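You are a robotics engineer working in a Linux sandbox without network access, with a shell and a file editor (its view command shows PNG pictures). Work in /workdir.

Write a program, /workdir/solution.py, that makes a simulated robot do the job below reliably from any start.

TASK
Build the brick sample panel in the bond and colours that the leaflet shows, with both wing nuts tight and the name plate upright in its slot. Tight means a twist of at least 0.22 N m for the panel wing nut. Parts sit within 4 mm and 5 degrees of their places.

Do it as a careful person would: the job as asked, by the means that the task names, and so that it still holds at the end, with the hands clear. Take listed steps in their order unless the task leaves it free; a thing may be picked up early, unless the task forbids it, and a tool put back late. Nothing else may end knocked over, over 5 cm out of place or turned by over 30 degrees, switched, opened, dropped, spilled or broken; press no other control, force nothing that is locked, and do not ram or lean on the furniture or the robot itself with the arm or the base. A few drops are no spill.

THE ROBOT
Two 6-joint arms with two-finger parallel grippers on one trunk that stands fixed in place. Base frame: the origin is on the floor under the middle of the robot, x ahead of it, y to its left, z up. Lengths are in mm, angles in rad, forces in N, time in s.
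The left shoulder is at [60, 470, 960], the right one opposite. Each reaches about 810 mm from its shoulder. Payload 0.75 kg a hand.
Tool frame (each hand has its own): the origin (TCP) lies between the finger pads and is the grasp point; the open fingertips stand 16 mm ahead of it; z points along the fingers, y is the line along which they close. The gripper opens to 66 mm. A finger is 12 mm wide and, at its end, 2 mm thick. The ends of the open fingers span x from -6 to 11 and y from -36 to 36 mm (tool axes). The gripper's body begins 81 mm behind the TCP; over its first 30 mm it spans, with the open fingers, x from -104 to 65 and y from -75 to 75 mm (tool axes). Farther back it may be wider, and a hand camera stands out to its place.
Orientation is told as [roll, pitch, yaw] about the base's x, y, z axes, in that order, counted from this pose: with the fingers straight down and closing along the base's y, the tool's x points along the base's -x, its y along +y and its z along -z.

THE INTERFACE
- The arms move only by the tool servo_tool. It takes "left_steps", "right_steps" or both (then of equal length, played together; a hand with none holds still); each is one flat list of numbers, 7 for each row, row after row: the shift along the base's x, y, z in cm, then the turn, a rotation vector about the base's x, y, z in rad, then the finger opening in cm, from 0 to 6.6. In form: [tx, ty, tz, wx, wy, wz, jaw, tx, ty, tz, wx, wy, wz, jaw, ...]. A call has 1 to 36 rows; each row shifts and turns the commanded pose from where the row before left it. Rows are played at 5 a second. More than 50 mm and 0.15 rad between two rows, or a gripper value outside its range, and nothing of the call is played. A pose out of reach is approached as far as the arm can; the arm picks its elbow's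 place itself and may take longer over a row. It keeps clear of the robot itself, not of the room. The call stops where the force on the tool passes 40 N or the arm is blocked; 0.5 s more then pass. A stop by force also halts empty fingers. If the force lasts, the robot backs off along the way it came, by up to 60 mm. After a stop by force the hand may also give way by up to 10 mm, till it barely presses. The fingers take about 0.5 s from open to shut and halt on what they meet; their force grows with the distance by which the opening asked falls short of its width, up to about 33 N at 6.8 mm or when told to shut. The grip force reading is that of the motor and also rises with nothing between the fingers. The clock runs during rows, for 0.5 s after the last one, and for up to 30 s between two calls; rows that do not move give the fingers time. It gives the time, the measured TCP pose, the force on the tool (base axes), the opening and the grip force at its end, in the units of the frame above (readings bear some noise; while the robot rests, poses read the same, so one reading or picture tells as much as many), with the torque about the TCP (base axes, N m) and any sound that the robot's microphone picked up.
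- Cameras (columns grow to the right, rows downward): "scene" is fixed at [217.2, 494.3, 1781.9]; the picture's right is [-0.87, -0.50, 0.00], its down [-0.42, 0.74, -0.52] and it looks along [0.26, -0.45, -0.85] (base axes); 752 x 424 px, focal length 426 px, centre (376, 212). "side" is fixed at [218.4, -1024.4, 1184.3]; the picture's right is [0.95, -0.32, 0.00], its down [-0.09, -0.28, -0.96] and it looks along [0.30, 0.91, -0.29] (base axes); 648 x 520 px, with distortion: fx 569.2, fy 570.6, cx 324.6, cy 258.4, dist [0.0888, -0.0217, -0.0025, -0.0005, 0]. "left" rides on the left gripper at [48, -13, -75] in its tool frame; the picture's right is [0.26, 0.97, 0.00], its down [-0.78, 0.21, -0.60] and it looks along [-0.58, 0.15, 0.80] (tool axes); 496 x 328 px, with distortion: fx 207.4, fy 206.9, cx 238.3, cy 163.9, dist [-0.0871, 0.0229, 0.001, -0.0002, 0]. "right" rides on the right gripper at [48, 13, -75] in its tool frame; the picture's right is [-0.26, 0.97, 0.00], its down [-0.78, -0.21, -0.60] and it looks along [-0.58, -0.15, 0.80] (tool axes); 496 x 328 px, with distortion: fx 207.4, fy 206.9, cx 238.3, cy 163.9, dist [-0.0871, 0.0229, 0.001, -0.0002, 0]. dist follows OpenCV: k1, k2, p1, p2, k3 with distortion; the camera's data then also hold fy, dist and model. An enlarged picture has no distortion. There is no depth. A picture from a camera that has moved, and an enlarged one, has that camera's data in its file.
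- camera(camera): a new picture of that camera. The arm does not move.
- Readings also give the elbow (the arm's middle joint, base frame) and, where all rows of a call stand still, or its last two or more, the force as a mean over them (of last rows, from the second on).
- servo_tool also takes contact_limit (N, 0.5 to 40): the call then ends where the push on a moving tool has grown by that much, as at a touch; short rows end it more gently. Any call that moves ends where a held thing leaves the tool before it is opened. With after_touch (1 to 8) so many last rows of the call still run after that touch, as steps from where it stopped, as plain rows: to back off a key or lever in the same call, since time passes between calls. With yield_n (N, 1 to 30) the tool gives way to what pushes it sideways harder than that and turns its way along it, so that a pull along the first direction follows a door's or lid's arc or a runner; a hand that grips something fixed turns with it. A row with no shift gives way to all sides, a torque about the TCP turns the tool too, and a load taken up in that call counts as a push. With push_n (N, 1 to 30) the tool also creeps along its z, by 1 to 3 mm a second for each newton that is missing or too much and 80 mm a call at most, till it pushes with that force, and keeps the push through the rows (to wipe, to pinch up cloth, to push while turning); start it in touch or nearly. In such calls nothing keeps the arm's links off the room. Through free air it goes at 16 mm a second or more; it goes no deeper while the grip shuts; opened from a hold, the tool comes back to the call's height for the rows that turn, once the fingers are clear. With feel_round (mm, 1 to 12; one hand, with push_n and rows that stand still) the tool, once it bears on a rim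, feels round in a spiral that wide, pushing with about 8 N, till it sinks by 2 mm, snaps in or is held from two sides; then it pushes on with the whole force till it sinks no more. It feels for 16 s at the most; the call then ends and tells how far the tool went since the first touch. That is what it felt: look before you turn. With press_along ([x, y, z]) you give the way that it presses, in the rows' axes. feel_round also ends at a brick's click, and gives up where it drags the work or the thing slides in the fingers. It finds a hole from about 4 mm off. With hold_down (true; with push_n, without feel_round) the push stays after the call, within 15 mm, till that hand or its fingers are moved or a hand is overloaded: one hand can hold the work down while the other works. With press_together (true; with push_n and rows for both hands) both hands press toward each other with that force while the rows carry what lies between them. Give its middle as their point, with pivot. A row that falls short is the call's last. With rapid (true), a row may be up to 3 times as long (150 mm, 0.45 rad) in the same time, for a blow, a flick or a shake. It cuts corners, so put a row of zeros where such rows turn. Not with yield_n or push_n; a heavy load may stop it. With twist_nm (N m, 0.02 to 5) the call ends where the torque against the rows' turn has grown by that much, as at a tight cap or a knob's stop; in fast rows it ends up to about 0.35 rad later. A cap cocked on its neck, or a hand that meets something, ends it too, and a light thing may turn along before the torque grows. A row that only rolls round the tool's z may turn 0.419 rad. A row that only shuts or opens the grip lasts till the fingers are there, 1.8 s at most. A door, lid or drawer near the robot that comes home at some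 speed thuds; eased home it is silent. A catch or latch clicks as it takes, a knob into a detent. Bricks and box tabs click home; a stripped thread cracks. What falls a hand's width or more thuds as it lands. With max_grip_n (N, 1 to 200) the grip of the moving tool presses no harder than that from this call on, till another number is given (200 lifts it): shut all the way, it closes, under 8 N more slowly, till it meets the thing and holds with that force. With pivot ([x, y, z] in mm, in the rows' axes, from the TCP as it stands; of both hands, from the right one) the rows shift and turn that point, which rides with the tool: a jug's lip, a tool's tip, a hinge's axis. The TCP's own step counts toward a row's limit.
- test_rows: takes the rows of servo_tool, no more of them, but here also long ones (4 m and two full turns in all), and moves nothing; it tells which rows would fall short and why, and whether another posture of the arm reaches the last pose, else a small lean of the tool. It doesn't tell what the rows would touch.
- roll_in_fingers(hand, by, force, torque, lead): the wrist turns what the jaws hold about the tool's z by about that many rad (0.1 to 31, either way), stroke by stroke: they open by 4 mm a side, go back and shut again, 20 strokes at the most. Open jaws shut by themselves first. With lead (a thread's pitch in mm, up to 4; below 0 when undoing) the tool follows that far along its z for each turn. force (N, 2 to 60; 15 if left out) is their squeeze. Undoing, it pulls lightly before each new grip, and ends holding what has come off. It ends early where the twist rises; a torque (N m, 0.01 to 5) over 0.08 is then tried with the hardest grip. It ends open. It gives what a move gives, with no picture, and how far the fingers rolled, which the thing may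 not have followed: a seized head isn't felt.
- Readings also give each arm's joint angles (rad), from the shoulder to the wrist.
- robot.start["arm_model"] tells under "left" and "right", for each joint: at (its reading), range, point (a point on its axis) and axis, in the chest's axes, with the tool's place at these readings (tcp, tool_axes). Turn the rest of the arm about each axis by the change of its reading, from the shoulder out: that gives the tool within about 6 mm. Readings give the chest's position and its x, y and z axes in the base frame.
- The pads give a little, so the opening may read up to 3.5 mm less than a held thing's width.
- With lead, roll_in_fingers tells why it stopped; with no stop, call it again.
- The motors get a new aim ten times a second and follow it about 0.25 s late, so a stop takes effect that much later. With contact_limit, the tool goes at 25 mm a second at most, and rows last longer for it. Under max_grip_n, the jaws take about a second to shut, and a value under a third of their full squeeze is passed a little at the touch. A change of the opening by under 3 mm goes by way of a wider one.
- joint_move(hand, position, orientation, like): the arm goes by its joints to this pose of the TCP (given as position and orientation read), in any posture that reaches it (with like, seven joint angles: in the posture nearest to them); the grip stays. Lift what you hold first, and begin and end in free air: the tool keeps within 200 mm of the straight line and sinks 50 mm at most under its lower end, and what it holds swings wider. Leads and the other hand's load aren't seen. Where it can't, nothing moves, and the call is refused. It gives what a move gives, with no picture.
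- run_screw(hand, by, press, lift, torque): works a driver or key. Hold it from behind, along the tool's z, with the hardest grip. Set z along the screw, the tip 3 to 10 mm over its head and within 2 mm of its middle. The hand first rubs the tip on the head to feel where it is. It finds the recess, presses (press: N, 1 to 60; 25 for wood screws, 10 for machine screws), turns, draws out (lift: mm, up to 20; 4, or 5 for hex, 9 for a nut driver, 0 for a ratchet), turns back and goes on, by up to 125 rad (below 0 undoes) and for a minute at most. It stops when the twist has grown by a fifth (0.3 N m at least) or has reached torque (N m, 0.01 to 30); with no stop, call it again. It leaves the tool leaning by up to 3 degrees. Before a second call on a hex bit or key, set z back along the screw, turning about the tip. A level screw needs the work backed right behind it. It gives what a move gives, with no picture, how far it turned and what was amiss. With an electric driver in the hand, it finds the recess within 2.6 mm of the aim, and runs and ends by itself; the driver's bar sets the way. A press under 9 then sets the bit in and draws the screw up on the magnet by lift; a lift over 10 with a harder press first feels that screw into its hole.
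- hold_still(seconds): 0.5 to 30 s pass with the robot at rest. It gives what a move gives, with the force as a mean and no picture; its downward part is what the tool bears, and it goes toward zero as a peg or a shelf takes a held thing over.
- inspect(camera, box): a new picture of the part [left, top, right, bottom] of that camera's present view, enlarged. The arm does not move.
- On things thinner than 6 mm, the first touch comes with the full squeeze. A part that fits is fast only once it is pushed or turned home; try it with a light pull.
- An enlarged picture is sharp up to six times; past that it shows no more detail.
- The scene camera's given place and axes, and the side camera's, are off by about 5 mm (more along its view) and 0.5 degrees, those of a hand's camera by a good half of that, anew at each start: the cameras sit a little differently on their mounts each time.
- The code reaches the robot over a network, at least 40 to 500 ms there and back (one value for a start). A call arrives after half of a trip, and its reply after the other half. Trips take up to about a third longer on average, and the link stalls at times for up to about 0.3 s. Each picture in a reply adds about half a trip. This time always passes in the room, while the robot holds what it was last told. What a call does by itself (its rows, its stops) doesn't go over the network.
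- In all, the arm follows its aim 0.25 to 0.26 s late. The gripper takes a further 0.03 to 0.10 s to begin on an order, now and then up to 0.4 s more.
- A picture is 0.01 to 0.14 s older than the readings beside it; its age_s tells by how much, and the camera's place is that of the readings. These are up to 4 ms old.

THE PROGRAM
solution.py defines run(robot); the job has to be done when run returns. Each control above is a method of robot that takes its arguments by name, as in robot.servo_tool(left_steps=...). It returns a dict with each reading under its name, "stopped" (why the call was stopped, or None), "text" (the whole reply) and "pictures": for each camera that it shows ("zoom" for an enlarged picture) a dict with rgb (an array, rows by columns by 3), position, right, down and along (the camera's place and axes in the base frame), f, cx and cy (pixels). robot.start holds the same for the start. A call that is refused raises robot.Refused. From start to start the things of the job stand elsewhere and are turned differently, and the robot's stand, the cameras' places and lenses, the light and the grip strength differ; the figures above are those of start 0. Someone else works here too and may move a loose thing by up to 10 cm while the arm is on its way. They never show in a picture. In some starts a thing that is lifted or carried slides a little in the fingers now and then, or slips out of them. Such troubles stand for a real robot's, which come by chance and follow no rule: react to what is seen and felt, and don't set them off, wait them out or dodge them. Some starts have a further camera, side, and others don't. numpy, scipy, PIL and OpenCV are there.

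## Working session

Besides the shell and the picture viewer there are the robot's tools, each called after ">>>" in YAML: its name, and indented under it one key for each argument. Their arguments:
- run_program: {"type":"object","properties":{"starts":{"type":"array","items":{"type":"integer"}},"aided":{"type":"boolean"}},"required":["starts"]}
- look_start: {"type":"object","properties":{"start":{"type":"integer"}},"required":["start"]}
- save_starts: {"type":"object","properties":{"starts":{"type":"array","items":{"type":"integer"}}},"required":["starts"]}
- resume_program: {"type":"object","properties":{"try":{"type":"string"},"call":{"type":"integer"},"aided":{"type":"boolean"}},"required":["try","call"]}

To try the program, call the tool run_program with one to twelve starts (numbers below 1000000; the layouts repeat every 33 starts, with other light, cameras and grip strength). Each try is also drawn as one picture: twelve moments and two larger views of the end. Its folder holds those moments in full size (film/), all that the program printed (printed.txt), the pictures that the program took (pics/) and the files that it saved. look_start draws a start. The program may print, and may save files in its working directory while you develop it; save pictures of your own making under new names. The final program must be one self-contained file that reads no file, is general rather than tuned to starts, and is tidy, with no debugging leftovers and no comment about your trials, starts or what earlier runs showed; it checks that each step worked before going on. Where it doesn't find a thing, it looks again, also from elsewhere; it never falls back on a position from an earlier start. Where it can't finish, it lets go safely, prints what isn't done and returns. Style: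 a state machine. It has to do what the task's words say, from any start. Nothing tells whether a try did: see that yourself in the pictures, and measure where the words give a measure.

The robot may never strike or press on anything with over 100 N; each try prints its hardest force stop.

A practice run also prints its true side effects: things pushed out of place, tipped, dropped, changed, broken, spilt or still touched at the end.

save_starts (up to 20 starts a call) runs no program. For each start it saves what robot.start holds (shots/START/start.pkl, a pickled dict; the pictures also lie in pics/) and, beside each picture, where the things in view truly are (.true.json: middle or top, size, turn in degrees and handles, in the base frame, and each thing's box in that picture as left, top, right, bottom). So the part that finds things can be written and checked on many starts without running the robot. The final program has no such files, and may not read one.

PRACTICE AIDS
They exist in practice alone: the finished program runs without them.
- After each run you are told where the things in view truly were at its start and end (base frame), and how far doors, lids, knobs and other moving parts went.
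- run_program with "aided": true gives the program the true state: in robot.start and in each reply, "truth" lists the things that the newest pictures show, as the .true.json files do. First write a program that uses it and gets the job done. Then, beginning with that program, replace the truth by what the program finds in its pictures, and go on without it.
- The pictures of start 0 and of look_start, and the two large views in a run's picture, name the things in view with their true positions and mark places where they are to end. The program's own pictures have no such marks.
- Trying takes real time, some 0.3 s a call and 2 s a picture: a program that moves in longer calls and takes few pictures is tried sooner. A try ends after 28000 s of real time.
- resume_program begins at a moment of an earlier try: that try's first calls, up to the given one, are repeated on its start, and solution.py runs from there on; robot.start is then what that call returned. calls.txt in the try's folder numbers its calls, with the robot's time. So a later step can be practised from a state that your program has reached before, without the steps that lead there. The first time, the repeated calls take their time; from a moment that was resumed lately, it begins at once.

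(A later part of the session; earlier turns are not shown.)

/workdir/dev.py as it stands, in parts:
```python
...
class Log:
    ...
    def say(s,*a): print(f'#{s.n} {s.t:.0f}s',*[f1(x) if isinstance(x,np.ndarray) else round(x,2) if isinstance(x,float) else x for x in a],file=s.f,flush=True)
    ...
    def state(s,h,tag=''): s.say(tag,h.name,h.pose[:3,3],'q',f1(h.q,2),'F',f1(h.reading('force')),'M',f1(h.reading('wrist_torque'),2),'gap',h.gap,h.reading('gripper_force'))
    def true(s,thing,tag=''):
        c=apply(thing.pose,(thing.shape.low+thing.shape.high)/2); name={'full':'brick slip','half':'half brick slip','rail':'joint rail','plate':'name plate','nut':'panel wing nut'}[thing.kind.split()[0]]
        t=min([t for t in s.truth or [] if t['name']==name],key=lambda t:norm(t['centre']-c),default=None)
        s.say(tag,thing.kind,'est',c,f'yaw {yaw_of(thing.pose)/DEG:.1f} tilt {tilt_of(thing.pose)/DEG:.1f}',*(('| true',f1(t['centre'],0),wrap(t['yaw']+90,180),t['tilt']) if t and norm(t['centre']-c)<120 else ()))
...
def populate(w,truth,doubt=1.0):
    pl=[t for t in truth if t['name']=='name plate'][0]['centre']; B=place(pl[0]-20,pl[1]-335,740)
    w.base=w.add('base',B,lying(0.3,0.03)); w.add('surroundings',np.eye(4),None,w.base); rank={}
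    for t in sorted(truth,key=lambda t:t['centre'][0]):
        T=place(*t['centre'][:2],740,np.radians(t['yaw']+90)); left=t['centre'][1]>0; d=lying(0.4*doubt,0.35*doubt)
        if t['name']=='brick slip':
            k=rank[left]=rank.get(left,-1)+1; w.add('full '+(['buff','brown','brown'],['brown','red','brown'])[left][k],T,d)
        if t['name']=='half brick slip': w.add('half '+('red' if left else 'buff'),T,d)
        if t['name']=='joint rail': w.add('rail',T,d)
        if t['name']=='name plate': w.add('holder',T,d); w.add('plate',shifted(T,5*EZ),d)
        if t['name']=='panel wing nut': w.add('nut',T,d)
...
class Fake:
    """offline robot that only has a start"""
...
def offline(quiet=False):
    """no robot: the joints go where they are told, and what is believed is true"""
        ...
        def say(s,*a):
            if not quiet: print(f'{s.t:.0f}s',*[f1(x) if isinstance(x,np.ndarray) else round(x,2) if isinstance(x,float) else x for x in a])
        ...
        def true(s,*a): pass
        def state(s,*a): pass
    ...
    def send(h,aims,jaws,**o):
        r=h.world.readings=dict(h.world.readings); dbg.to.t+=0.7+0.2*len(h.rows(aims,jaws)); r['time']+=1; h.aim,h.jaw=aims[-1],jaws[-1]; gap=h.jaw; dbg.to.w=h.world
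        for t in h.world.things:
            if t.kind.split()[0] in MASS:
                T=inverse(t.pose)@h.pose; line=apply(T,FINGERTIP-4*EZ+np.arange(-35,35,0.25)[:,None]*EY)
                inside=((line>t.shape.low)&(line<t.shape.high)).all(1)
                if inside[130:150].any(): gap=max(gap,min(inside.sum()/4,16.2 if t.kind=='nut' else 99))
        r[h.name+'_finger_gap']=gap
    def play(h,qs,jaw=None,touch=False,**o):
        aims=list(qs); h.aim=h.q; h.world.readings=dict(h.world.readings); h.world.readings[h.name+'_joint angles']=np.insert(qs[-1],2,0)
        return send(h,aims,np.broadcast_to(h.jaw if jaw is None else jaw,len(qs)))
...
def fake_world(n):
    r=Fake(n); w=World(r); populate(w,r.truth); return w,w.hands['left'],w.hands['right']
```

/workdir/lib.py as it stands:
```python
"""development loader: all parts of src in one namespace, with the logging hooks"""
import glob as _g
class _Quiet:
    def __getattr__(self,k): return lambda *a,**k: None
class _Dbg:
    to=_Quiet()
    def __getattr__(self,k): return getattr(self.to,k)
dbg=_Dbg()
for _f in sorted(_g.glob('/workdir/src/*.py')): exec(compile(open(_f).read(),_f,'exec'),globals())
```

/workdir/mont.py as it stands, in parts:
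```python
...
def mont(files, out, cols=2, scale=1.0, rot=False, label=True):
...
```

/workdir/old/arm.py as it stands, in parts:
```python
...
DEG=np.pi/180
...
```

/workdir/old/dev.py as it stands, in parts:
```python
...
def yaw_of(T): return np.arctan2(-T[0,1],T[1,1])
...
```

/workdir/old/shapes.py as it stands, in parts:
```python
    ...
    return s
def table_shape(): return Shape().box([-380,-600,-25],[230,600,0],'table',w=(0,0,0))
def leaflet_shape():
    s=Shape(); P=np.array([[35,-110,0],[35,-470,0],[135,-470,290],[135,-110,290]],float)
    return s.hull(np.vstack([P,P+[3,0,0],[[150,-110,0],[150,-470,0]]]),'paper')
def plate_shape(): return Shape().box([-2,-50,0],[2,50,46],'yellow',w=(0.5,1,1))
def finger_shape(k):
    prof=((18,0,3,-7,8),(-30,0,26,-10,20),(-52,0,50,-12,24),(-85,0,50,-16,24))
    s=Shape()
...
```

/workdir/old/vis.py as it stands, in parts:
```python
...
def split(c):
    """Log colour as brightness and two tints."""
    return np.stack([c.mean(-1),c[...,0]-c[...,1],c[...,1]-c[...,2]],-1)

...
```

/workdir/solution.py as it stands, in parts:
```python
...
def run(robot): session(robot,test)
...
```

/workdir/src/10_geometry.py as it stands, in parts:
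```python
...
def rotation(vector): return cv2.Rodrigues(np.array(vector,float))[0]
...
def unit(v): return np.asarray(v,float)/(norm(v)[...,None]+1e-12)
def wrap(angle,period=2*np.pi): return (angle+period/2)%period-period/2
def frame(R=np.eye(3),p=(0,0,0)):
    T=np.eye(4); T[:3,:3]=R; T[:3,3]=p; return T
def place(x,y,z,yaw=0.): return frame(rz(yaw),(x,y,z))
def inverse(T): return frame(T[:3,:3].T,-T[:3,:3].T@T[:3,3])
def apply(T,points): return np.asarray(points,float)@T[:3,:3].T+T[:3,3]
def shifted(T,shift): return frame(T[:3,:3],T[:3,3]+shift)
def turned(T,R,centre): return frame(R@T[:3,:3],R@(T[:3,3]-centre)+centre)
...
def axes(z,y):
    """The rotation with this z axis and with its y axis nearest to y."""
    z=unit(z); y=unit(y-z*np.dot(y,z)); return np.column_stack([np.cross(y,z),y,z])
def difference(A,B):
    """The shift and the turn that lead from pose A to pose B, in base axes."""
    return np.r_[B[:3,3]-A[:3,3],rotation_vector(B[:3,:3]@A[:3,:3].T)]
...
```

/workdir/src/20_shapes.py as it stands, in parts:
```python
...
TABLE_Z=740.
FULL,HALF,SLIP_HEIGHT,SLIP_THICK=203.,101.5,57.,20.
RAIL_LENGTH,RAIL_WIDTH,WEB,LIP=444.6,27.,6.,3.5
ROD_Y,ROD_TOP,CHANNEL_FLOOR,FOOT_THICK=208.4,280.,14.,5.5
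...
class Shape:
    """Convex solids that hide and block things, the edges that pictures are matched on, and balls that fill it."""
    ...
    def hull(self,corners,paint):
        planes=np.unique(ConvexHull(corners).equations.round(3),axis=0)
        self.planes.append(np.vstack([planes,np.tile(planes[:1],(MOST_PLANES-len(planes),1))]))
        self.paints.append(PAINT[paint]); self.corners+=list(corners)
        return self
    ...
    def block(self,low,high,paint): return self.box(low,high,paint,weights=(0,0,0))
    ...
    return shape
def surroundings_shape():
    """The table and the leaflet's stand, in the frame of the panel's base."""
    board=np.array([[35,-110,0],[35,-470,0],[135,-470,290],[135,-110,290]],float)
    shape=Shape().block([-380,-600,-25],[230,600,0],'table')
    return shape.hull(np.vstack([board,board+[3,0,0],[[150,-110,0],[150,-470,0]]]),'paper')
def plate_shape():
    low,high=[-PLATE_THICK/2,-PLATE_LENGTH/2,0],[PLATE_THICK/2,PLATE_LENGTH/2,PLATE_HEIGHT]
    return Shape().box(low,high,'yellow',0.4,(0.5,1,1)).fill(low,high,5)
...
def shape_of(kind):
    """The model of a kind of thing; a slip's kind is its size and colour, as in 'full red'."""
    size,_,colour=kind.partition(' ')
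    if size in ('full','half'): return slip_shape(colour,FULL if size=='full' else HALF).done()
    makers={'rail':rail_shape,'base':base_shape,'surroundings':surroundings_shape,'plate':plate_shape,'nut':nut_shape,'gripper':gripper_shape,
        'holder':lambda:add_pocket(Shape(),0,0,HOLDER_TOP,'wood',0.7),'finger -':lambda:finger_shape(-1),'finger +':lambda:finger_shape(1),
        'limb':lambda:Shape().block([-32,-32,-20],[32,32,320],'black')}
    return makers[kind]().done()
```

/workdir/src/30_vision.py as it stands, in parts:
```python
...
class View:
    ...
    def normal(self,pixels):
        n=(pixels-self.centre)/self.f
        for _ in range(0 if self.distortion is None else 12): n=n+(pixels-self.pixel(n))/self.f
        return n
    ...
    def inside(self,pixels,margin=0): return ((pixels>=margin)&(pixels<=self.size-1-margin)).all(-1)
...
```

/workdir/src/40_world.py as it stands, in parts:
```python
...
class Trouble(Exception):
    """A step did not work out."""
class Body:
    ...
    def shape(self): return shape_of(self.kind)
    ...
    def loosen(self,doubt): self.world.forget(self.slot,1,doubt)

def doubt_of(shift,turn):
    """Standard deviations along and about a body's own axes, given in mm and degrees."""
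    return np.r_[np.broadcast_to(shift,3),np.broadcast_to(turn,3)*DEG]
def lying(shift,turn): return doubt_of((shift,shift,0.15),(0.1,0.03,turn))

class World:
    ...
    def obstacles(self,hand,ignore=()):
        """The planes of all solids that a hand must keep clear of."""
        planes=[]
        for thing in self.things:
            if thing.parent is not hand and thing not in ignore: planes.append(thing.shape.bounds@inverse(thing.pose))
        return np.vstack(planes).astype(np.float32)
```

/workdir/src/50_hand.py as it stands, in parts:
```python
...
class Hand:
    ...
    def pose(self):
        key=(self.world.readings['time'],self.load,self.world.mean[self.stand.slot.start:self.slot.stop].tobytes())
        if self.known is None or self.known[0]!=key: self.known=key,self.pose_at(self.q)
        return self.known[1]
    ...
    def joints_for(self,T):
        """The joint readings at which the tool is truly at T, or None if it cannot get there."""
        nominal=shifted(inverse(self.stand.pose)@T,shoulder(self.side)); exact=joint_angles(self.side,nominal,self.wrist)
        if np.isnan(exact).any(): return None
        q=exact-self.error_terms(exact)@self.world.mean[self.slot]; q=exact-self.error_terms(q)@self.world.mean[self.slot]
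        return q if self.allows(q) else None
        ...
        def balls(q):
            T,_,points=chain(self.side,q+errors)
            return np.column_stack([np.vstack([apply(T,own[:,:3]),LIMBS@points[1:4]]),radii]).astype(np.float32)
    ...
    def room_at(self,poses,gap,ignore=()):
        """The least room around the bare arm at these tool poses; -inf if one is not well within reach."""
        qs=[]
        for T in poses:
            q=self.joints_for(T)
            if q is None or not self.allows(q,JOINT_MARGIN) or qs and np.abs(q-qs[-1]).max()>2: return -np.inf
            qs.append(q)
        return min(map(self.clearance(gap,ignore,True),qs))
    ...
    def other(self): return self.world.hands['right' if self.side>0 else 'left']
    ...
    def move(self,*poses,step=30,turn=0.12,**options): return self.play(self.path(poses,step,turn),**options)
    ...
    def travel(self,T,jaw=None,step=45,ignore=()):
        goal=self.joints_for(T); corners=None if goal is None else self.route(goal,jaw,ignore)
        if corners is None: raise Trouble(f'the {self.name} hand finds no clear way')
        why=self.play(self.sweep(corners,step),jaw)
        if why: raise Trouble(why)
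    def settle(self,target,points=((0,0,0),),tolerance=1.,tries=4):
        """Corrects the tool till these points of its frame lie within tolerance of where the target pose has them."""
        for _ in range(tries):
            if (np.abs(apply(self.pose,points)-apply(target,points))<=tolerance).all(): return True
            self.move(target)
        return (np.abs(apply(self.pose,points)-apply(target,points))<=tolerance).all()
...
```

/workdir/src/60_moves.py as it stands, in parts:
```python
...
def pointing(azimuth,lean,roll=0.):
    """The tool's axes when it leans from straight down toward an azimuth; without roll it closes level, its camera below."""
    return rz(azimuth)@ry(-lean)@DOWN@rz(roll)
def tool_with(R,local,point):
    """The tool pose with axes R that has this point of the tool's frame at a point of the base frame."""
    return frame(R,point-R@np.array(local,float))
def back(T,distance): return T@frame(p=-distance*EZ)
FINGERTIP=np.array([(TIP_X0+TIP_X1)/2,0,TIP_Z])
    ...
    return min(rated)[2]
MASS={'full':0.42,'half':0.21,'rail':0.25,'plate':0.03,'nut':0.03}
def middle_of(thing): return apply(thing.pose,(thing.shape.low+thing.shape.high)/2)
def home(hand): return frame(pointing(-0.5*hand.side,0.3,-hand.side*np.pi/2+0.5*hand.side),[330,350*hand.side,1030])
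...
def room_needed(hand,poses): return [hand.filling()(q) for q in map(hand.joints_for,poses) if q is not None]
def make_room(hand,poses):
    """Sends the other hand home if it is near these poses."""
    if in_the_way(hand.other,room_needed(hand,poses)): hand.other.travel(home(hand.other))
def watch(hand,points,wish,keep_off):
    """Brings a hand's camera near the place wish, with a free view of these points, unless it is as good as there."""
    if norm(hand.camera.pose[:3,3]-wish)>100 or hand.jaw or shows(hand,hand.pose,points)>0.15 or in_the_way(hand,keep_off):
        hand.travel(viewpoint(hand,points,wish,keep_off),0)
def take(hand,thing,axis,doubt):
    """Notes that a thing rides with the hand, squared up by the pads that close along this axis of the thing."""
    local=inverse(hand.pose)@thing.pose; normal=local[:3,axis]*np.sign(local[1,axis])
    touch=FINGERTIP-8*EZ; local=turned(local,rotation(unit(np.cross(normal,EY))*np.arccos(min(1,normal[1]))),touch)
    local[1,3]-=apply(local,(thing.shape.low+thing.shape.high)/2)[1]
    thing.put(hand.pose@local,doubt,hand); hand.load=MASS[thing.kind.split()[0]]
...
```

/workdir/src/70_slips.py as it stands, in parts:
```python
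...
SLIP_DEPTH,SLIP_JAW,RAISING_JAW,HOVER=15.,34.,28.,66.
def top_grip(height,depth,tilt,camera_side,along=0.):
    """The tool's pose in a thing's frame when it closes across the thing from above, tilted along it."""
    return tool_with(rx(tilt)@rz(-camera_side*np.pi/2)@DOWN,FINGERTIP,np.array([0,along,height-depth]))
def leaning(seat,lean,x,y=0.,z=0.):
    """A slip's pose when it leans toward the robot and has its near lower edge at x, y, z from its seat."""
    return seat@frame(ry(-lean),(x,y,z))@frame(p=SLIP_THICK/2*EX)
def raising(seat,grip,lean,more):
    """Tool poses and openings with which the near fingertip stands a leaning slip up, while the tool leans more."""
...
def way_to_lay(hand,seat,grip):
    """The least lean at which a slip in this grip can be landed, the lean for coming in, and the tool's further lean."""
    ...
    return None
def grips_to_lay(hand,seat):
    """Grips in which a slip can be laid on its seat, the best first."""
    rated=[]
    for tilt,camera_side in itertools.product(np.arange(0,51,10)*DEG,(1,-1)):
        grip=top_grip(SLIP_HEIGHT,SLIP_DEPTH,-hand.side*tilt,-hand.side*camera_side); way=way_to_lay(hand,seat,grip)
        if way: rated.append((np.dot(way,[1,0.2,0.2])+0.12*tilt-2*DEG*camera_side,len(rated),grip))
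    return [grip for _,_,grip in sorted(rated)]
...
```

```bash
cd /workdir; cat mont.py; python3 - <<'E'
import cv2
from mont import mont
ims=[]
for n in (0,1,3,5,6,7,8,9,10,11,12,13):
    im=cv2.imread(f'shots/{n}/pics/000_scene.png'); im=cv2.resize(im,None,fx=640/im.shape[1],fy=640/im.shape[1],interpolation=cv2.INTER_AREA)[:400]; cv2.putText(im,str(n),(3,18),0,0.7,(0,255,255),2); ims.append(im)
mont(ims,'v/a.png',3)
E
```

```text
import sys, cv2, numpy as np
def mont(files, out, cols=2, scale=1.0, rot=False, label=True):
    ims=[]
    for f in files:
        im=cv2.imread(f) if isinstance(f,str) else f
        if rot: im=im[::-1,::-1].copy()
        if scale!=1: im=cv2.resize(im,None,fx=scale,fy=scale,interpolation=cv2.INTER_CUBIC if scale>1 else cv2.INTER_AREA)
        if label and isinstance(f,str): cv2.putText(im,f.split('/')[-1][:-4],(3,12),0,0.45,(0,255,255),1)
        ims.append(im)
    h=max(i.shape[0] for i in ims); w=max(i.shape[1] for i in ims)
    rows=(len(ims)+cols-1)//cols
    M=np.zeros((rows*h,cols*w,3),np.uint8)
    for k,i in enumerate(ims):
        M[k//cols*h:k//cols*h+i.shape[0],k%cols*w:k%cols*w+i.shape[1]]=i
    cv2.imwrite(out,M)
if __name__=='__main__':
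    a=sys.argv
    mont(a[5:],a[1],int(a[2]),float(a[3]),a[4]=='r')
```

View /workdir/v/a.png

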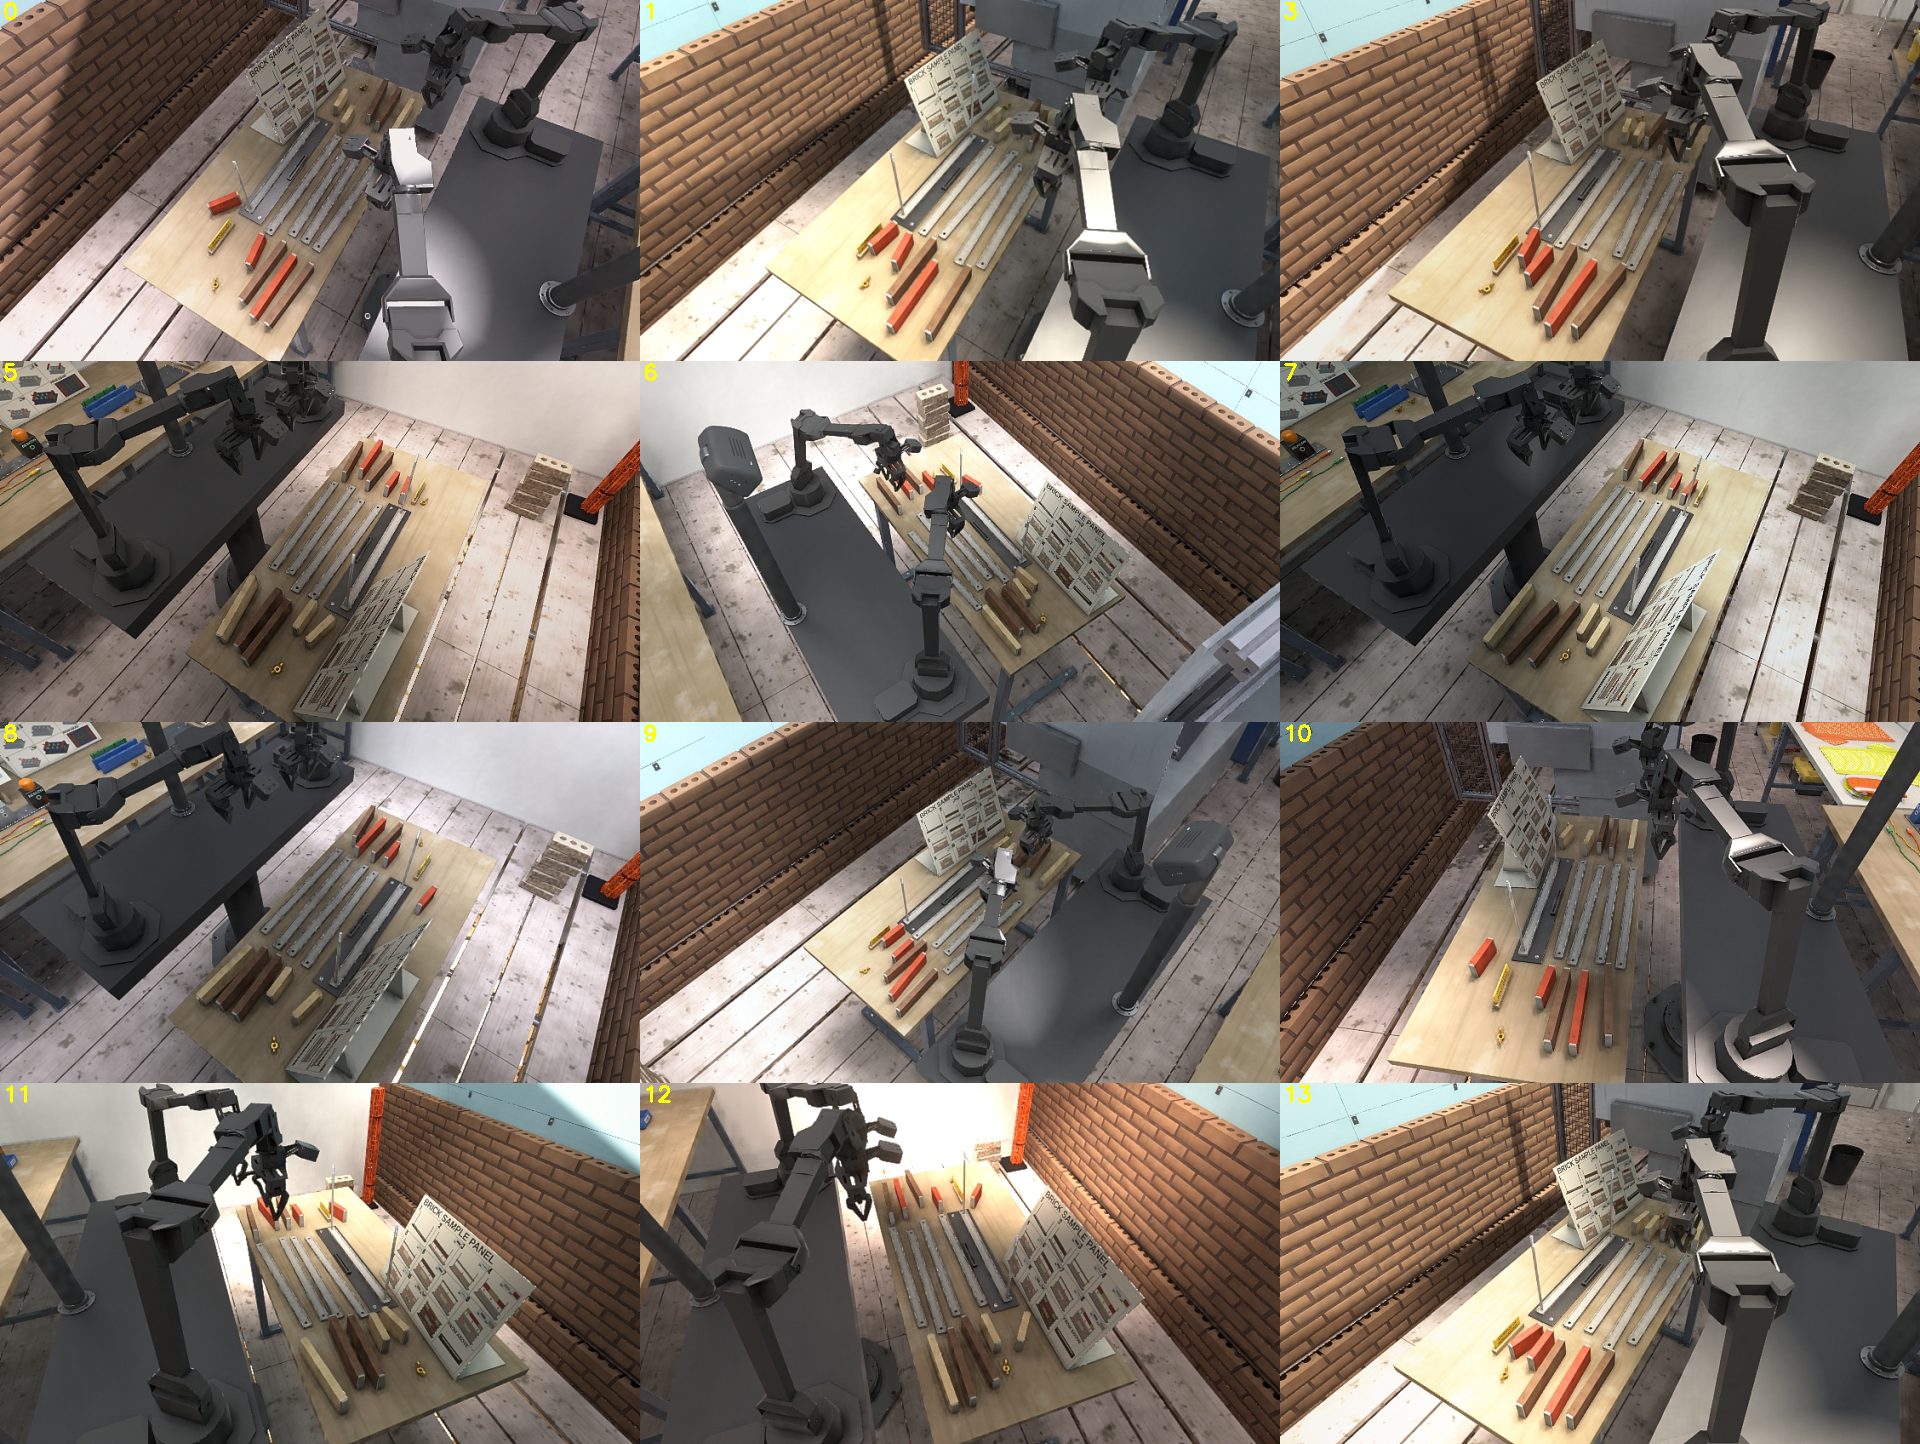

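```bash
cd /workdir; python3 - <<'E'
p='src/60_moves.py'; s=open(p).read()
s=s[:s.index("def take(hand")]
s=s.replace("MASS={'full':0.42,'half':0.21,'rail':0.25,'plate':0.03,'nut':0.03}\n","")
s=s.replace("def make_room(hand,poses):","def make_room(hand,poses):")
open(p,'w').write(s)
open('src/65_handling.py','w').write('''# Picking things up, putting them down and passing them on. A grip is the tool's pose in the thing's frame.
MASS={'full':0.42,'half':0.21,'rail':0.25,'plate':0.03,'nut':0.03}
def family(thing): return thing.kind.split()[0]
def top_grip(height,depth,tilt,camera_side,along=0.):
    """A grip that closes across a thing from above, tilted along it."""
    return tool_with(rx(tilt)@rz(-camera_side*np.pi/2)@DOWN,FINGERTIP,np.array([0,along,height-depth]))
def closing_axis(grip): return int(np.argmax(np.abs(grip[:3,1])))
def width_in(thing,grip): return (thing.shape.high-thing.shape.low)[closing_axis(grip)]
def jaw_for(thing,grip,tip=0.): return min(OPEN,width_in(thing,grip)+14+23*tip)
def tipped(thing,pose,tip):
    """The pose of a thing that stood at this pose, once the fingers have tipped it toward the robot."""
    return pose@turned(np.eye(4),ry(-tip),(thing.shape.high[2]-7)*EZ)
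def pad_doubt(grip,shift,turn):
    """The doubt of a held thing that may have slid along the pads and turned on them by so much."""
    across=np.arange(3)==closing_axis(grip)
    return doubt_of(np.where(across,0.3,shift),np.where(across,turn,0.7))
def shut_on(hand,thing,grip):
    """Shuts the fingers on a thing, which rides with the hand from now on, squared up by the pads."""
    hand.grip(0); dbg.state(hand,'shut')
    width=width_in(thing,grip)
    if not 0.85*width-2<hand.gap<width+2.5: raise Trouble(f'the {thing.kind} is not between the fingers')
    local=inverse(hand.pose)@thing.pose; normal=local[:3,closing_axis(grip)]*np.sign(local[1,closing_axis(grip)])
    local=turned(local,rotation(unit(np.cross(normal,EY))*np.arccos(min(1,normal[1]))),FINGERTIP-8*EZ)
    local[1,3]-=apply(local,(thing.shape.low+thing.shape.high)/2)[1]
    thing.put(hand.pose@local,pad_doubt(grip,1.2,1.2),hand); hand.load=MASS[family(thing)]
def let_go(hand,pose,doubt,parent=None):
    hand.held.put(pose,doubt,parent); hand.load=0.
def ways_to_pick(hand,thing,pose,grips):
    """The cost, the grip and the tipping for each way to pick a thing up from a pose; the best first."""
    for tip in np.arange(0,36 if family(thing) in ('full','half','plate') else 1,5)*DEG:
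        ways=[]
        for rank,grip in enumerate(grips):
            T=tipped(thing,pose,tip)@grip
            room=hand.room_at([T,back(T,30),back(T,60),shifted(T,LIFT*EZ)],jaw_for(thing,grip,tip),[thing])
            if room>-4: ways.append((0.5*rank-min(room,2)+40*tip,grip,tip))
        yield from sorted(ways,key=lambda way:way[0])
LIFT=70.
def pick(hand,thing,grip,tip):
    world=hand.world
    def target(distance=0): return back(tipped(thing,thing.pose,tip)@grip,distance)
    make_room(hand,[target(),target(80)]); dbg.say('pick',thing.kind,hand.name,thing.pose[:3,3],'z',grip[:3,2],'tip',tip/DEG)
    hand.travel(target(60),jaw_for(thing,grip,tip)); confirm(hand,thing); dbg.true(thing,'seen')
    hand.move(target(30),step=25); world.look(hand.name); hand.settle(target(30),tolerance=1.2)
    hand.move(target(),step=15); hand.settle(target(),tolerance=1.5,tries=1); dbg.say('miss',difference(target(),hand.pose)[:3])
    shut_on(hand,thing,grip); hand.move(shifted(hand.pose,LIFT*EZ),step=20)
def confirm(hand,thing): hand.world.look(hand.name)
def free_spots(hand,thing):
    """Poses in which a thing would stand on the table clear of all others, those between the arms first."""
    world=hand.world; planes=world.obstacles(hand,[thing,world.table]); balls=thing.shape.balls
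    for x,y in sorted(itertools.product(range(340,560,10),range(-420,421,20)),key=lambda spot:np.hypot(spot[0]-400,spot[1])):
        outside=(planes[:,:,:3]@(balls[:,:3]+[x,y,TABLE_Z]).T+planes[:,:,3:]).max(1)
        if (outside-balls[:,3]).min()>14: yield place(x,y,TABLE_Z)
def can_put(hand,thing,grip,spot):
    return hand.room_at([spot@grip,back(spot@grip,50),shifted(spot@grip,40*EZ)],jaw_for(thing,grip),[thing])>-2
def put_down(hand,spot):
    world,thing=hand.world,hand.held
    def at(height): return shifted(spot,height*EZ)@inverse(thing.local)
    make_room(hand,[at(0),at(80)]); hand.travel(at(25)); thing.loosen(pad_doubt(inverse(thing.local),2,2))
    world.look(hand.name); world.look('scene',spot[:3,3],1.2*thing.shape.high[1]*2+100); dbg.true(thing,'to put')
    hand.settle(at(12),tolerance=1.5,tries=2); hand.move(at(2),at(-2.5),step=6,touch=True)
    jaw=jaw_for(thing,inverse(thing.local)); let_go(hand,place(*thing.pose[:2,3],TABLE_Z,yaw_of(thing.pose)),lying(2,1))
    hand.grip(jaw); hand.move(back(hand.pose,50),step=20,touch=True); world.look(hand.name); dbg.true(thing,'put')
def fetch(hand,things,grips,any_grips):
    """Gets one of the things into a hand in one of the grips. If none lies right for that, one is set down where it does."""
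    def way(thing,pose): return next(ways_to_pick(hand,thing,pose,grips),None)
    ways=[(*found,thing) for thing in things for found in [way(thing,thing.pose)] if found]
    if ways:
        _,grip,tip,thing=min(ways,key=lambda way:way[0])
        return pick(hand,thing,grip,tip)
    for giver,thing in itertools.product((hand.other,hand),things):
        giver_ways=list(itertools.islice(ways_to_pick(giver,thing,thing.pose,any_grips(giver)),6))
        for spot in itertools.islice(free_spots(hand,thing),60 if giver_ways else 0):
            found=next((found for found in giver_ways if can_put(giver,thing,found[1],spot)),None)
            if found and (then:=way(thing,spot)) and not then[2]:
                pick(giver,thing,*found[1:]); put_down(giver,spot)
                return fetch(hand,[thing],grips,lambda giver:[])
    raise Trouble(f'no {things[0].kind} can be reached')
def hand_over(giver,spot,grip):
    """The giver shows what it holds at the pose spot, and the other hand takes it in this grip."""
    world,taker,thing=giver.world,giver.other,giver.held; given=inverse(thing.local)
    def target(distance=0): return back(thing.pose@grip,distance)
    make_room(giver,[spot@given]); giver.travel(spot@given); taker.travel(target(70),jaw_for(thing,grip)+12); thing.loosen(pad_doubt(given,2,1.5))
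    world.look(giver.name); world.look(taker.name); world.look('scene',middle_of(thing),2*thing.shape.high[1]+60); dbg.true(thing,'shown')
    taker.move(target(35)); world.look(taker.name); taker.settle(target(35),tolerance=1.2)
    taker.move(target(),step=15); taker.settle(target(),tolerance=1.5,tries=2); dbg.say('miss',difference(target(),taker.pose)[:3]); world.look(giver.name)
    shut_on(taker,thing,grip); giver.load=0.; thing.loosen(doubt_of(0.5,1.2))
    giver.grip(jaw_for(thing,given)+5); giver.move(back(giver.pose,60),step=20); world.look(giver.name); world.look(taker.name); dbg.true(thing,'taken')
''')
p='src/70_slips.py'; s=open(p).read()
a=s.index('def top_grip'); b=s.index('def leaning')
s=s[:a]+s[b:s.index('def grips_to_lay')]+'''def slip_grips(hand,most=70):
    return [top_grip(SLIP_HEIGHT,SLIP_DEPTH,-hand.side*tilt,-hand.side*camera_side) for tilt in np.arange(0,most+1,10)*DEG for camera_side in (1,-1)]
def grips_to_lay(hand,seat):
    """Grips in which a slip can be laid on its seat, the best first, and the least lean that they need."""
    rated=[]
    for number,grip in enumerate(slip_grips(hand,50)):
        way=way_to_lay(hand,seat,grip)
        if way: rated.append((np.dot(way,[1,0.2,0.2])+0.12*abs(grip[1,2])+4*DEG*(number%2),number,way[0],grip))
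    return [grip for *_,grip in sorted(rated)],min([lean for _,_,lean,_ in rated],default=np.inf)
def seat_view(hand,slip,middle,keep_off):
    """Brings the other hand's camera before a seat."""
    watch(hand.other,middle+[[0,y,z] for y in (slip.shape.low[1],0,slip.shape.high[1]) for z in (0,60)],middle+[-190,-170*hand.side,150],keep_off)
def lay(hand,seat,toward,aside):
    """Lays the held slip: it comes down aside by so much from its seat and then slides along toward +y or -y."""
    world,slip=hand.world,hand.held
    def plan():
        way=way_to_lay(hand,seat(),inverse(slip.local))
        if way is None: raise Trouble(f'the {slip.kind} slip cannot be laid in this grip')
        return way
    def at(x,y,z): return leaning(seat(),np.interp(z,[20,HOVER],[lean,high]),x,toward*y,z)@inverse(slip.local)
    def look():
        world.look(hand.other.name,middle,1.2*FULL); world.look(hand.name)
    def edge(): return apply(inverse(seat())@slip.pose,[[-SLIP_THICK/2,slip.shape.low[1],0],[-SLIP_THICK/2,slip.shape.high[1],0]])
    lean,high,more=plan(); middle=apply(seat(),[-15,0,40])
    seat_view(hand,slip,middle,room_needed(hand,[at(-6,0,z) for z in (0,72,140)]))
    hand.travel(at(-8,-max(aside,3),HOVER+4)); slip.loosen(pad_doubt(inverse(slip.local),2,1.5)); look(); dbg.true(slip,'hover')
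    lean,high,more=plan(); dbg.say('lean',lean/DEG,high/DEG,more/DEG)
    hand.settle(at(-8,-max(aside,1),HOVER),tolerance=1.2,tries=2)
    hand.move(at(-8,-aside,HOVER-2),at(-8,-aside,20),at(-8,-aside,9),step=15,touch=True); look(); dbg.true(slip,'low'); dbg.say('edge',edge())
    hand.move(at(-8,3,7),at(-8,3,0),at(-9,2,-3),at(-11,2,-4),step=4,touch=True); dbg.state(hand,'landed')
    steps,_=raising(seat(),inverse(slip.local),lean,more); let_go(hand,seat(),doubt_of((2,1.5,1),(0.3,6,0.4)),world.base)
    here=hand.pose; ahead=shifted(here,2*here[:3,1]*np.sign(here[0,1]))
    hand.play([hand.joints_for(T) for T in (here,here,ahead,ahead)],[0,24,24,24],touch=True)
    hand.play([hand.joints_for(T) for T in steps[2:]],[RAISING_JAW+1]*5,touch=True)
    hand.move(back(hand.pose,35),step=15,jaw=SLIP_JAW); look(); dbg.true(slip,'stood'); dbg.say('rel',difference(seat(),slip.pose)*[1,1,1,57,57,57],slip.match)
'''
open(p,'w').write(s)
open('src/72_rails.py','w').write('''# Threading a rail. One hand lifts it from the table, the other takes it over from the front, with
# a level tool, sets one hole after the other on its rod and lets it down.
RAIL_HEIGHT=WEB+2*LIP
HOLES=np.array([[0,ROD_Y,LIP],[0,-ROD_Y,LIP]])
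ROD_TIPS=np.array([[0,ROD_Y,ROD_TOP],[0,-ROD_Y,ROD_TOP]])
def rail_grips(hand,places):
    """Grips from above, at these distances from the middle toward the hand's side."""
    return [top_grip(RAIL_HEIGHT,RAIL_HEIGHT-1-5.4*np.sin(tilt),-hand.side*tilt,-hand.side*camera_side,along*hand.side)
        for along in places for tilt in np.array([30,40,45,20,10])*DEG for camera_side in (1,-1)]
def front_grip(hand,depth):
    return tool_with(pointing(-20*DEG*hand.side,np.pi/2,hand.side*np.pi/2),FINGERTIP,np.array([depth-RAIL_WIDTH/2,-2*hand.side,RAIL_HEIGHT/2]))
def over_rods(base,offsets):
    """A rail's pose when its left and right holes lie at these offsets from the rods' tips."""
    left,right=ROD_TIPS+offsets; y=unit(left-right)
    return base.pose@tool_with(axes(EZ-y*y[2],y),HOLES[0],left)
def hole_offsets(base,rail): return apply(inverse(base.pose)@rail.pose,HOLES)-ROD_TIPS
def thread(hand,seat,deep):
    """Puts the held rail on the rods, the far hole first, and lets it drop on its seat; deep tells of a grip over its whole width."""
    world,rail,watcher=hand.world,hand.held,hand.other; far=int(hand.side>0); tips=apply(world.base.pose,ROD_TIPS)
    def offsets(at_far,at_near): return np.outer(np.roll([at_far,at_near],far),EZ)
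    def at(offsets): return over_rods(world.base,offsets)@inverse(held)
    def look(both):
        world.look(watcher.name,tips[far],130)
        if both: world.look('scene',tips[1-far],150)
        dbg.say('holes',hole_offsets(world.base,rail))
    held=rail.local; lowest=(inverse(world.base.pose)@seat())[2,3]+LIP-ROD_TOP+(40 if deep else 13)
    watch(watcher,tips,tips[far]+[-150,70*watcher.side,70],room_needed(hand,[hand.pose]+[shifted(at(offsets(10,24)),[x,0,0]) for x in (0,-60,-120)]))
    hand.travel(at(offsets(25,39))); rail.loosen(pad_doubt(inverse(held),1.5,1))
    for _ in range(2):
        look(True); held=rail.local; hand.settle(at(offsets(6,20)),apply(held,HOLES),0.8,3)
    for hole,aim in ((far,offsets(-7,9)),(1-far,np.maximum(offsets(-12,-9),lowest))):
        for _ in range(6):
            hand.move(at(aim),step=4,turn=0.02,touch=True); rail.loosen(doubt_of(0.3,(1,0.4,0.2))); look(hole!=far)
            seen=hole_offsets(world.base,rail)[hole]
            if seen[2]<-3: break
            aim[hole,:2]-=seen[:2]*[1,hole==far]
        else: raise Trouble('a hole of the rail does not go on its rod')
    hand.move(at(offsets(lowest,lowest)),step=12,touch=True); dbg.state(hand,'low'); dbg.true(rail)
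    let_go(hand,seat(),doubt_of((1,1,3),(0.6,2,0.2)),world.base); hand.send([hand.aim]*4,np.linspace(18,52 if deep else 19,4))
    here=shifted(hand.pose,-10*deep*EZ); hand.move(back(here,28),back(here,50),step=7,touch=True)
    world.look(watcher.name); world.look(hand.name); dbg.true(rail,'seated'); dbg.say('rel',difference(seat(),rail.pose)*[1,1,1,57,57,57],rail.match)
''')
open('src/80_steps.py','w').write('''# The steps of the job, in the leaflet's order
COURSES=(('full brown','full brown'),('half red','full buff','half red'),('full brown','full brown'),('half buff','full red','half buff'))
def loose(world,kind): return [thing for thing in world.things if thing.kind==kind and thing.parent is None]
def course_floor(course): return CHANNEL_FLOOR+course*(SLIP_HEIGHT+WEB)

class SlipStep:
    """A course is laid from the left; each slip is slid against the one before it, and the last comes down along its rod."""
    def __init__(self,world,course,number):
        kinds=COURSES[course]; lengths=[2*shape_of(kind).high[1] for kind in kinds]
        self.world,self.kind,self.z=world,kinds[number],course_floor(course)
        self.name=f'the {self.kind} slip {number+1} of course {course+1}'
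        self.y,self.toward,self.aside=ROD_Y-4-sum(lengths[:number])-lengths[number]/2,1,4+2*number
        if number==len(kinds)-1: self.y,self.toward,self.aside=4-ROD_Y+lengths[number]/2,-1,-2
    def seat(self): return self.world.base.pose@place(0,self.y,self.z)
    def fetch(self):
        things=loose(self.world,self.kind); options=[]
        for hand in self.world.hands.values():
            grips,lean=grips_to_lay(hand,self.seat()); at_hand=any(thing.pose[1,3]*hand.side>0 for thing in things)
            options.append((lean-8*DEG*at_hand,hand.side,hand,grips)); dbg.say(hand.name,'lean',lean/DEG)
        *_,self.hand,grips=min(options)
        fetch(self.hand,things,grips,slip_grips)
    def fit(self): lay(self.hand,self.seat,self.toward,self.aside)

class RailStep:
    def __init__(self,world,course):
        self.world,self.kind,self.z=world,'rail',course_floor(course)+SLIP_HEIGHT-LIP
        self.name,self.deep=f'the rail on course {course+1}',course<len(COURSES)-1
    def seat(self): return self.world.base.pose@place(0,0,self.z)
    def fetch(self):
        self.hand=self.world.hands['right' if self.seat()[1,3]<0 else 'left']; giver=self.hand.other
        fetch(giver,sorted(loose(self.world,'rail'),key=lambda rail:rail.pose[0,3])[:1],rail_grips(giver,[40]),lambda hand:rail_grips(hand,[0,25,50,70]))
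        hand_over(giver,place(480,20*self.hand.side,960),front_grip(self.hand,RAIL_WIDTH+2 if self.deep else 11))
    def fit(self): thread(self.hand,self.seat,self.deep)

def panel_steps(world):
    return [step for course,kinds in enumerate(COURSES) for step in [SlipStep(world,course,number) for number in range(len(kinds))]+[RailStep(world,course)]]
''')
p='src/20_shapes.py'; s=open(p).read()
a=s.index('def surroundings_shape'); b=s.index('def plate_shape')
s=s[:a]+'''def table_shape():
    """The table's top, in the frame of the panel's base."""
    return Shape().block([-380,-600,-25],[230,600,0],'table')
def leaflet_shape():
    board=np.array([[0,180,0],[0,-180,0],[100,-180,290],[100,180,290]],float)
    return Shape().hull(np.vstack([board,board+[3,0,0],[[115,180,0],[115,-180,0]]]),'paper')
'''+s[b:]
s=s.replace("'surroundings':surroundings_shape","'table':table_shape,'leaflet':leaflet_shape")
open(p,'w').write(s)
p='dev.py'; s=open(p).read()
s=s.replace("w.add('surroundings',np.eye(4),None,w.base)","w.table=w.add('table',np.eye(4),None,w.base); w.add('leaflet',place(35,-290,0),None,w.base)")
s=s.replace("T=place(*t['centre'][:2],740,np.radians(t['yaw']+90))","T=place(*t['centre'][:2],740,wrap(np.radians(t['yaw']+90),np.pi))")
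s=s.replace("gap=max(gap,min(inside.sum()/4,16.2 if t.kind=='nut' else 99))","gap=max(gap,inside.sum()/4)")
open(p,'w').write(s)
E
cat > t1.py <<'E'
from dev import *
import sys,io,contextlib
for n in map(int,sys.argv[1:]):
    offline(); w,L,R=fake_world(n); t0=time.time(); out=io.StringIO(); err=''
    with contextlib.redirect_stdout(out):
        try:
            for step in panel_steps(w): print('STEP',step.name); step.fetch(); step.fit()
        except Trouble as e: err=f'{step.name}: {e}'; print(traceback.format_exc()[-700:])
    open(f'v/off{n}.txt','w').write(out.getvalue()); lines=out.getvalue().split('\n')
    print(n,w.base.pose[:2,3],f'{dbg.to.t:.0f}s cpu {time.time()-t0:.0f}','picks',sum(' pick ' in l for l in lines),'tips',[l.split()[-1] for l in lines if ' pick ' in l and not l.endswith(' 0.0')],'leans',[int(float(l.split()[2])+.5) for l in lines if 's lean' in l],err,flush=True)
E
export OMP_NUM_THREADS=1 OPENBLAS_NUM_THREADS=1; (python3 t1.py 0 1 2 3 4 > v/o1.txt 2>&1 &  python3 t1.py 5 6 7 8 9 > v/o2.txt 2>&1; wait); cat v/o1.txt v/o2.txt
```

```text
0 [670. -60.] 138s cpu 52 picks 5 tips [] leans [30, 16, 32, 26] the half red slip 3 of course 2: no half red can be reached
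1 [670. -60.] 286s cpu 89 picks 12 tips ['10.0'] leans [30, 16, 32, 26, 20, 34, 20] the rail on course 3: the left hand finds no clear way
2 [620. -10.] 57s cpu 25 picks 3 tips [] leans [16, 14] the rail on course 1: the right hand finds no clear way
3 [620. -10.] 56s cpu 22 picks 3 tips [] leans [16, 14] the rail on course 1: the right hand finds no clear way
4 [670. -60.] 137s cpu 50 picks 5 tips [] leans [30, 16, 32, 26] the half red slip 3 of course 2: no half red can be reached
5 [620. -10.] 57s cpu 27 picks 3 tips [] leans [16, 14] the rail on course 1: the right hand finds no clear way
6 [620. -10.] 57s cpu 25 picks 3 tips [] leans [16, 14] the rail on course 1: the right hand finds no clear way
7 [620. -10.] 57s cpu 26 picks 3 tips [] leans [16, 14] the rail on course 1: the right hand finds no clear way
8 [620. -10.] 57s cpu 29 picks 3 tips [] leans [16, 14] the rail on course 1: the right hand finds no clear way
9 [620. -10.] 57s cpu 36 picks 3 tips [] leans [16, 14] the rail on course 1: the right hand finds no clear way
```

```bash
cd /workdir; tail -14 v/off1.txt; tail -12 v/off2.txt; cat > t2.py <<'E'
from dev import *
offline(); w,L,R=fake_world(2)
for n in range(20):
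    r=Fake(n); pl=[t for t in r.truth if t['name']=='name plate'][0]['centre']
    print(n,pl[0]-20,pl[1]-335,[(t['centre'][:2],wrap(t['yaw']+90,180)) for t in r.truth if t['name'] in ('half brick slip',) and t['centre'][1]>0],[(t['centre'][:2],wrap(t['yaw']+90,180)) for t in r.truth if 'nut' in t['name']])
import cProfile
s=panel_steps(w)[0]
cProfile.run('s.fetch(); s.fit()','v/prof')
import pstats; pstats.Stats('v/prof').sort_stats('cumtime').print_stats(14)
E
OMP_NUM_THREADS=1 python3 t2.py | cut -c1-170 | grep -v '^$'
```

```text
265s pick rail right [513.0 -68.0 740.0] z [0.0 0.5 -0.9] tip 0.0
269s miss [0.0 0.0 0.0]
278s pick rail left [400.0 0.0 740.0] z [0.0 -0.5 -0.9] tip 0.0
283s miss [-0.0 -0.0 0.0]
),front_grip(self.hand,RAIL_WIDTH+2 if self.deep else 11))
    ~~~~~~~~~^^^^^^^^^^^^^^^^^^^^^^^^^^^^^^^^^^^^^^^^^^^^^^^^^^^^^^^^^^^^^^^^^^^^^^^^^^^^^^^^^^^^^^^^^^^^^^^^
  File "/workdir/src/65_handling.py", line 82, in hand_over
    make_room(giver,[spot@given]); giver.travel(spot@given); taker.travel(target(70),jaw_for(thing,grip)+12); thing.loosen(pad_doubt(given,2,1.5))
                                   ~~~~~~~~~~~~^^^^^^^^^^^^
  File "/workdir/src/50_hand.py", line 190, in travel
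    if corners is None: raise Trouble(f'the {self.name} hand finds no clear way')
                        ^^^^^^^^^^^^^^^^^^^^^^^^^^^^^^^^^^^^^^^^^^^^^^^^^^^^^^^^^
lib.Trouble: the left hand finds no clear way

46s pick rail left [338.0 28.0 740.0] z [0.0 -0.5 -0.9] tip 0.0
52s miss [0.0 -0.0 0.0]
lse 11))
    ~~~~~~~~~^^^^^^^^^^^^^^^^^^^^^^^^^^^^^^^^^^^^^^^^^^^^^^^^^^^^^^^^^^^^^^^^^^^^^^^^^^^^^^^^^^^^^^^^^^^^^^^^
  File "/workdir/src/65_handling.py", line 82, in hand_over
    make_room(giver,[spot@given]); giver.travel(spot@given); taker.travel(target(70),jaw_for(thing,grip)+12); thing.loosen(pad_doubt(given,2,1.5))
                                                             ~~~~~~~~~~~~^^^^^^^^^^^^^^^^^^^^^^^^^^^^^^^^^^^
  File "/workdir/src/50_hand.py", line 190, in travel
    if corners is None: raise Trouble(f'the {self.name} hand finds no clear way')
                        ^^^^^^^^^^^^^^^^^^^^^^^^^^^^^^^^^^^^^^^^^^^^^^^^^^^^^^^^^
lib.Trouble: the right hand finds no clear way

0 670.0 -60.0 [([565.0, 264.0], 10.0), ([745.0, 181.0], -34.0)] [([590.0, -514.0], -29.0)]
1 670.0 -60.0 [([584.0, 260.0], 11.0), ([657.0, 253.0], -7.0)] [([644.0, -506.0], -29.0)]
2 620.0 -10.0 [([525.0, 315.0], 0.0), ([686.0, 216.0], -4.0)] [([608.0, -483.0], -12.0)]
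3 620.0 -10.0 [([539.0, 323.0], -4.0), ([594.0, 285.0], 9.0)] [([575.0, -474.0], -36.0)]
4 670.0 -60.0 [([591.0, 249.0], 4.0), ([754.0, 235.0], 22.0)] [([654.0, -494.0], -26.0)]
5 620.0 -10.0 [([537.0, 303.0], -2.0), ([594.0, 298.0], 7.0)] [([547.0, -470.0], -18.0)]
6 620.0 -10.0 [([541.0, 322.0], -1.0), ([684.0, 206.0], 15.0)] [([523.0, -464.0], -26.0)]
7 620.0 -10.0 [([541.0, 304.0], 2.0), ([597.0, 301.0], -7.0)] [([529.0, -422.0], -7.0)]
8 620.0 -10.0 [([521.0, 305.0], 0.0), ([711.0, 185.0], -6.0)] [([586.0, -452.0], 39.0)]
9 620.0 -10.0 [([525.0, 315.0], 0.0), ([602.0, 290.0], -3.0)] [([614.0, -434.0], -15.0)]
10 620.0 -10.0 [([523.0, 316.0], -6.0), ([719.0, 249.0], -11.0)] [([626.0, -446.0], -6.0)]
11 620.0 -10.0 [([521.0, 324.0], 1.0), ([686.0, 293.0], 15.0)] [([579.0, -468.0], -5.0)]
12 620.0 -10.0 [([541.0, 295.0], 2.0), ([696.0, 270.0], -37.0)] [([530.0, -429.0], -15.0)]
13 620.0 -10.0 [([527.0, 323.0], 4.0), ([578.0, 320.0], -14.0)] [([516.0, -442.0], -10.0)]
14 620.0 -10.0 [([520.0, 302.0], -4.0), ([575.0, 321.0], 18.0)] [([525.0, -432.0], 24.0)]
15 620.0 -10.0 [([542.0, 270.0], -2.0), ([592.0, 294.0], -3.0)] [([559.0, -440.0], -31.0)]
16 620.0 -60.0 [([513.0, 306.0], -1.0), ([675.0, 295.0], -7.0)] [([559.0, -457.0], -3.0)]
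17 670.0 -60.0 [([586.0, 243.0], 0.0), ([759.0, 215.0], -35.0)] [([628.0, -522.0], 23.0)]
18 620.0 -10.0 [([522.0, 282.0], 0.0), ([576.0, 306.0], 12.0)] [([591.0, -456.0], -23.0)]
19 620.0 -10.0 [([525.0, 315.0], 0.0), ([683.0, 262.0], 12.0)] [([575.0, -421.0], -33.0)]
0s left lean 14.0
0s right lean inf
0s pick full brown left [352.0 398.0 740.0] z [0.0 -0.3 -0.9] tip 0.0
6s miss [-0.0 0.0 0.0]
14s lean 16.0 16.0 8.0
16s edge [-8.0 -105.5 9.0 -8.0 97.5 9.0]
23s rel [0.0 0.0 0.0 0.0 0.0 0.0] 0.7
Mon Dec 21 21:43:18 2026    v/prof
         1787718 function calls (1786321 primitive calls) in 17.292 seconds
   Ordered by: cumulative time
   List reduced from 417 to 14 due to restriction <14>
   ncalls  tottime  percall  cumtime  percall filename:lineno(function)
        1    0.000    0.000   17.292   17.292 {built-in method builtins.exec}
        1    0.000    0.000   17.292   17.292 <string>:1(<module>)
        1    0.000    0.000   15.086   15.086 /workdir/src/80_steps.py:22(fit)
        1    0.000    0.000   15.086   15.086 /workdir/src/70_slips.py:40(lay)
        3    0.000    0.000   14.234    4.745 /workdir/src/50_hand.py:188(travel)
        3    0.159    0.053   14.177    4.726 /workdir/src/50_hand.py:165(route)
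     6747    0.119    0.000   12.285    0.002 /workdir/src/50_hand.py:168(spare)
      322    0.170    0.001   12.005    0.037 /workdir/src/50_hand.py:169(clear)
     7233    1.097    0.000    7.998    0.001 /workdir/src/50_hand.py:79(room)
    23972    2.553    0.000    6.246    0.000 /workdir/src/10_geometry.py:45(chain)
    20241    0.217    0.000    4.404    0.000 /workdir/src/50_hand.py:168(<genexpr>)
     6764    1.060    0.000    3.775    0.001 /workdir/src/50_hand.py:12(room_between)
     7452    0.223    0.000    2.798    0.000 /workdir/src/50_hand.py:71(balls)
```

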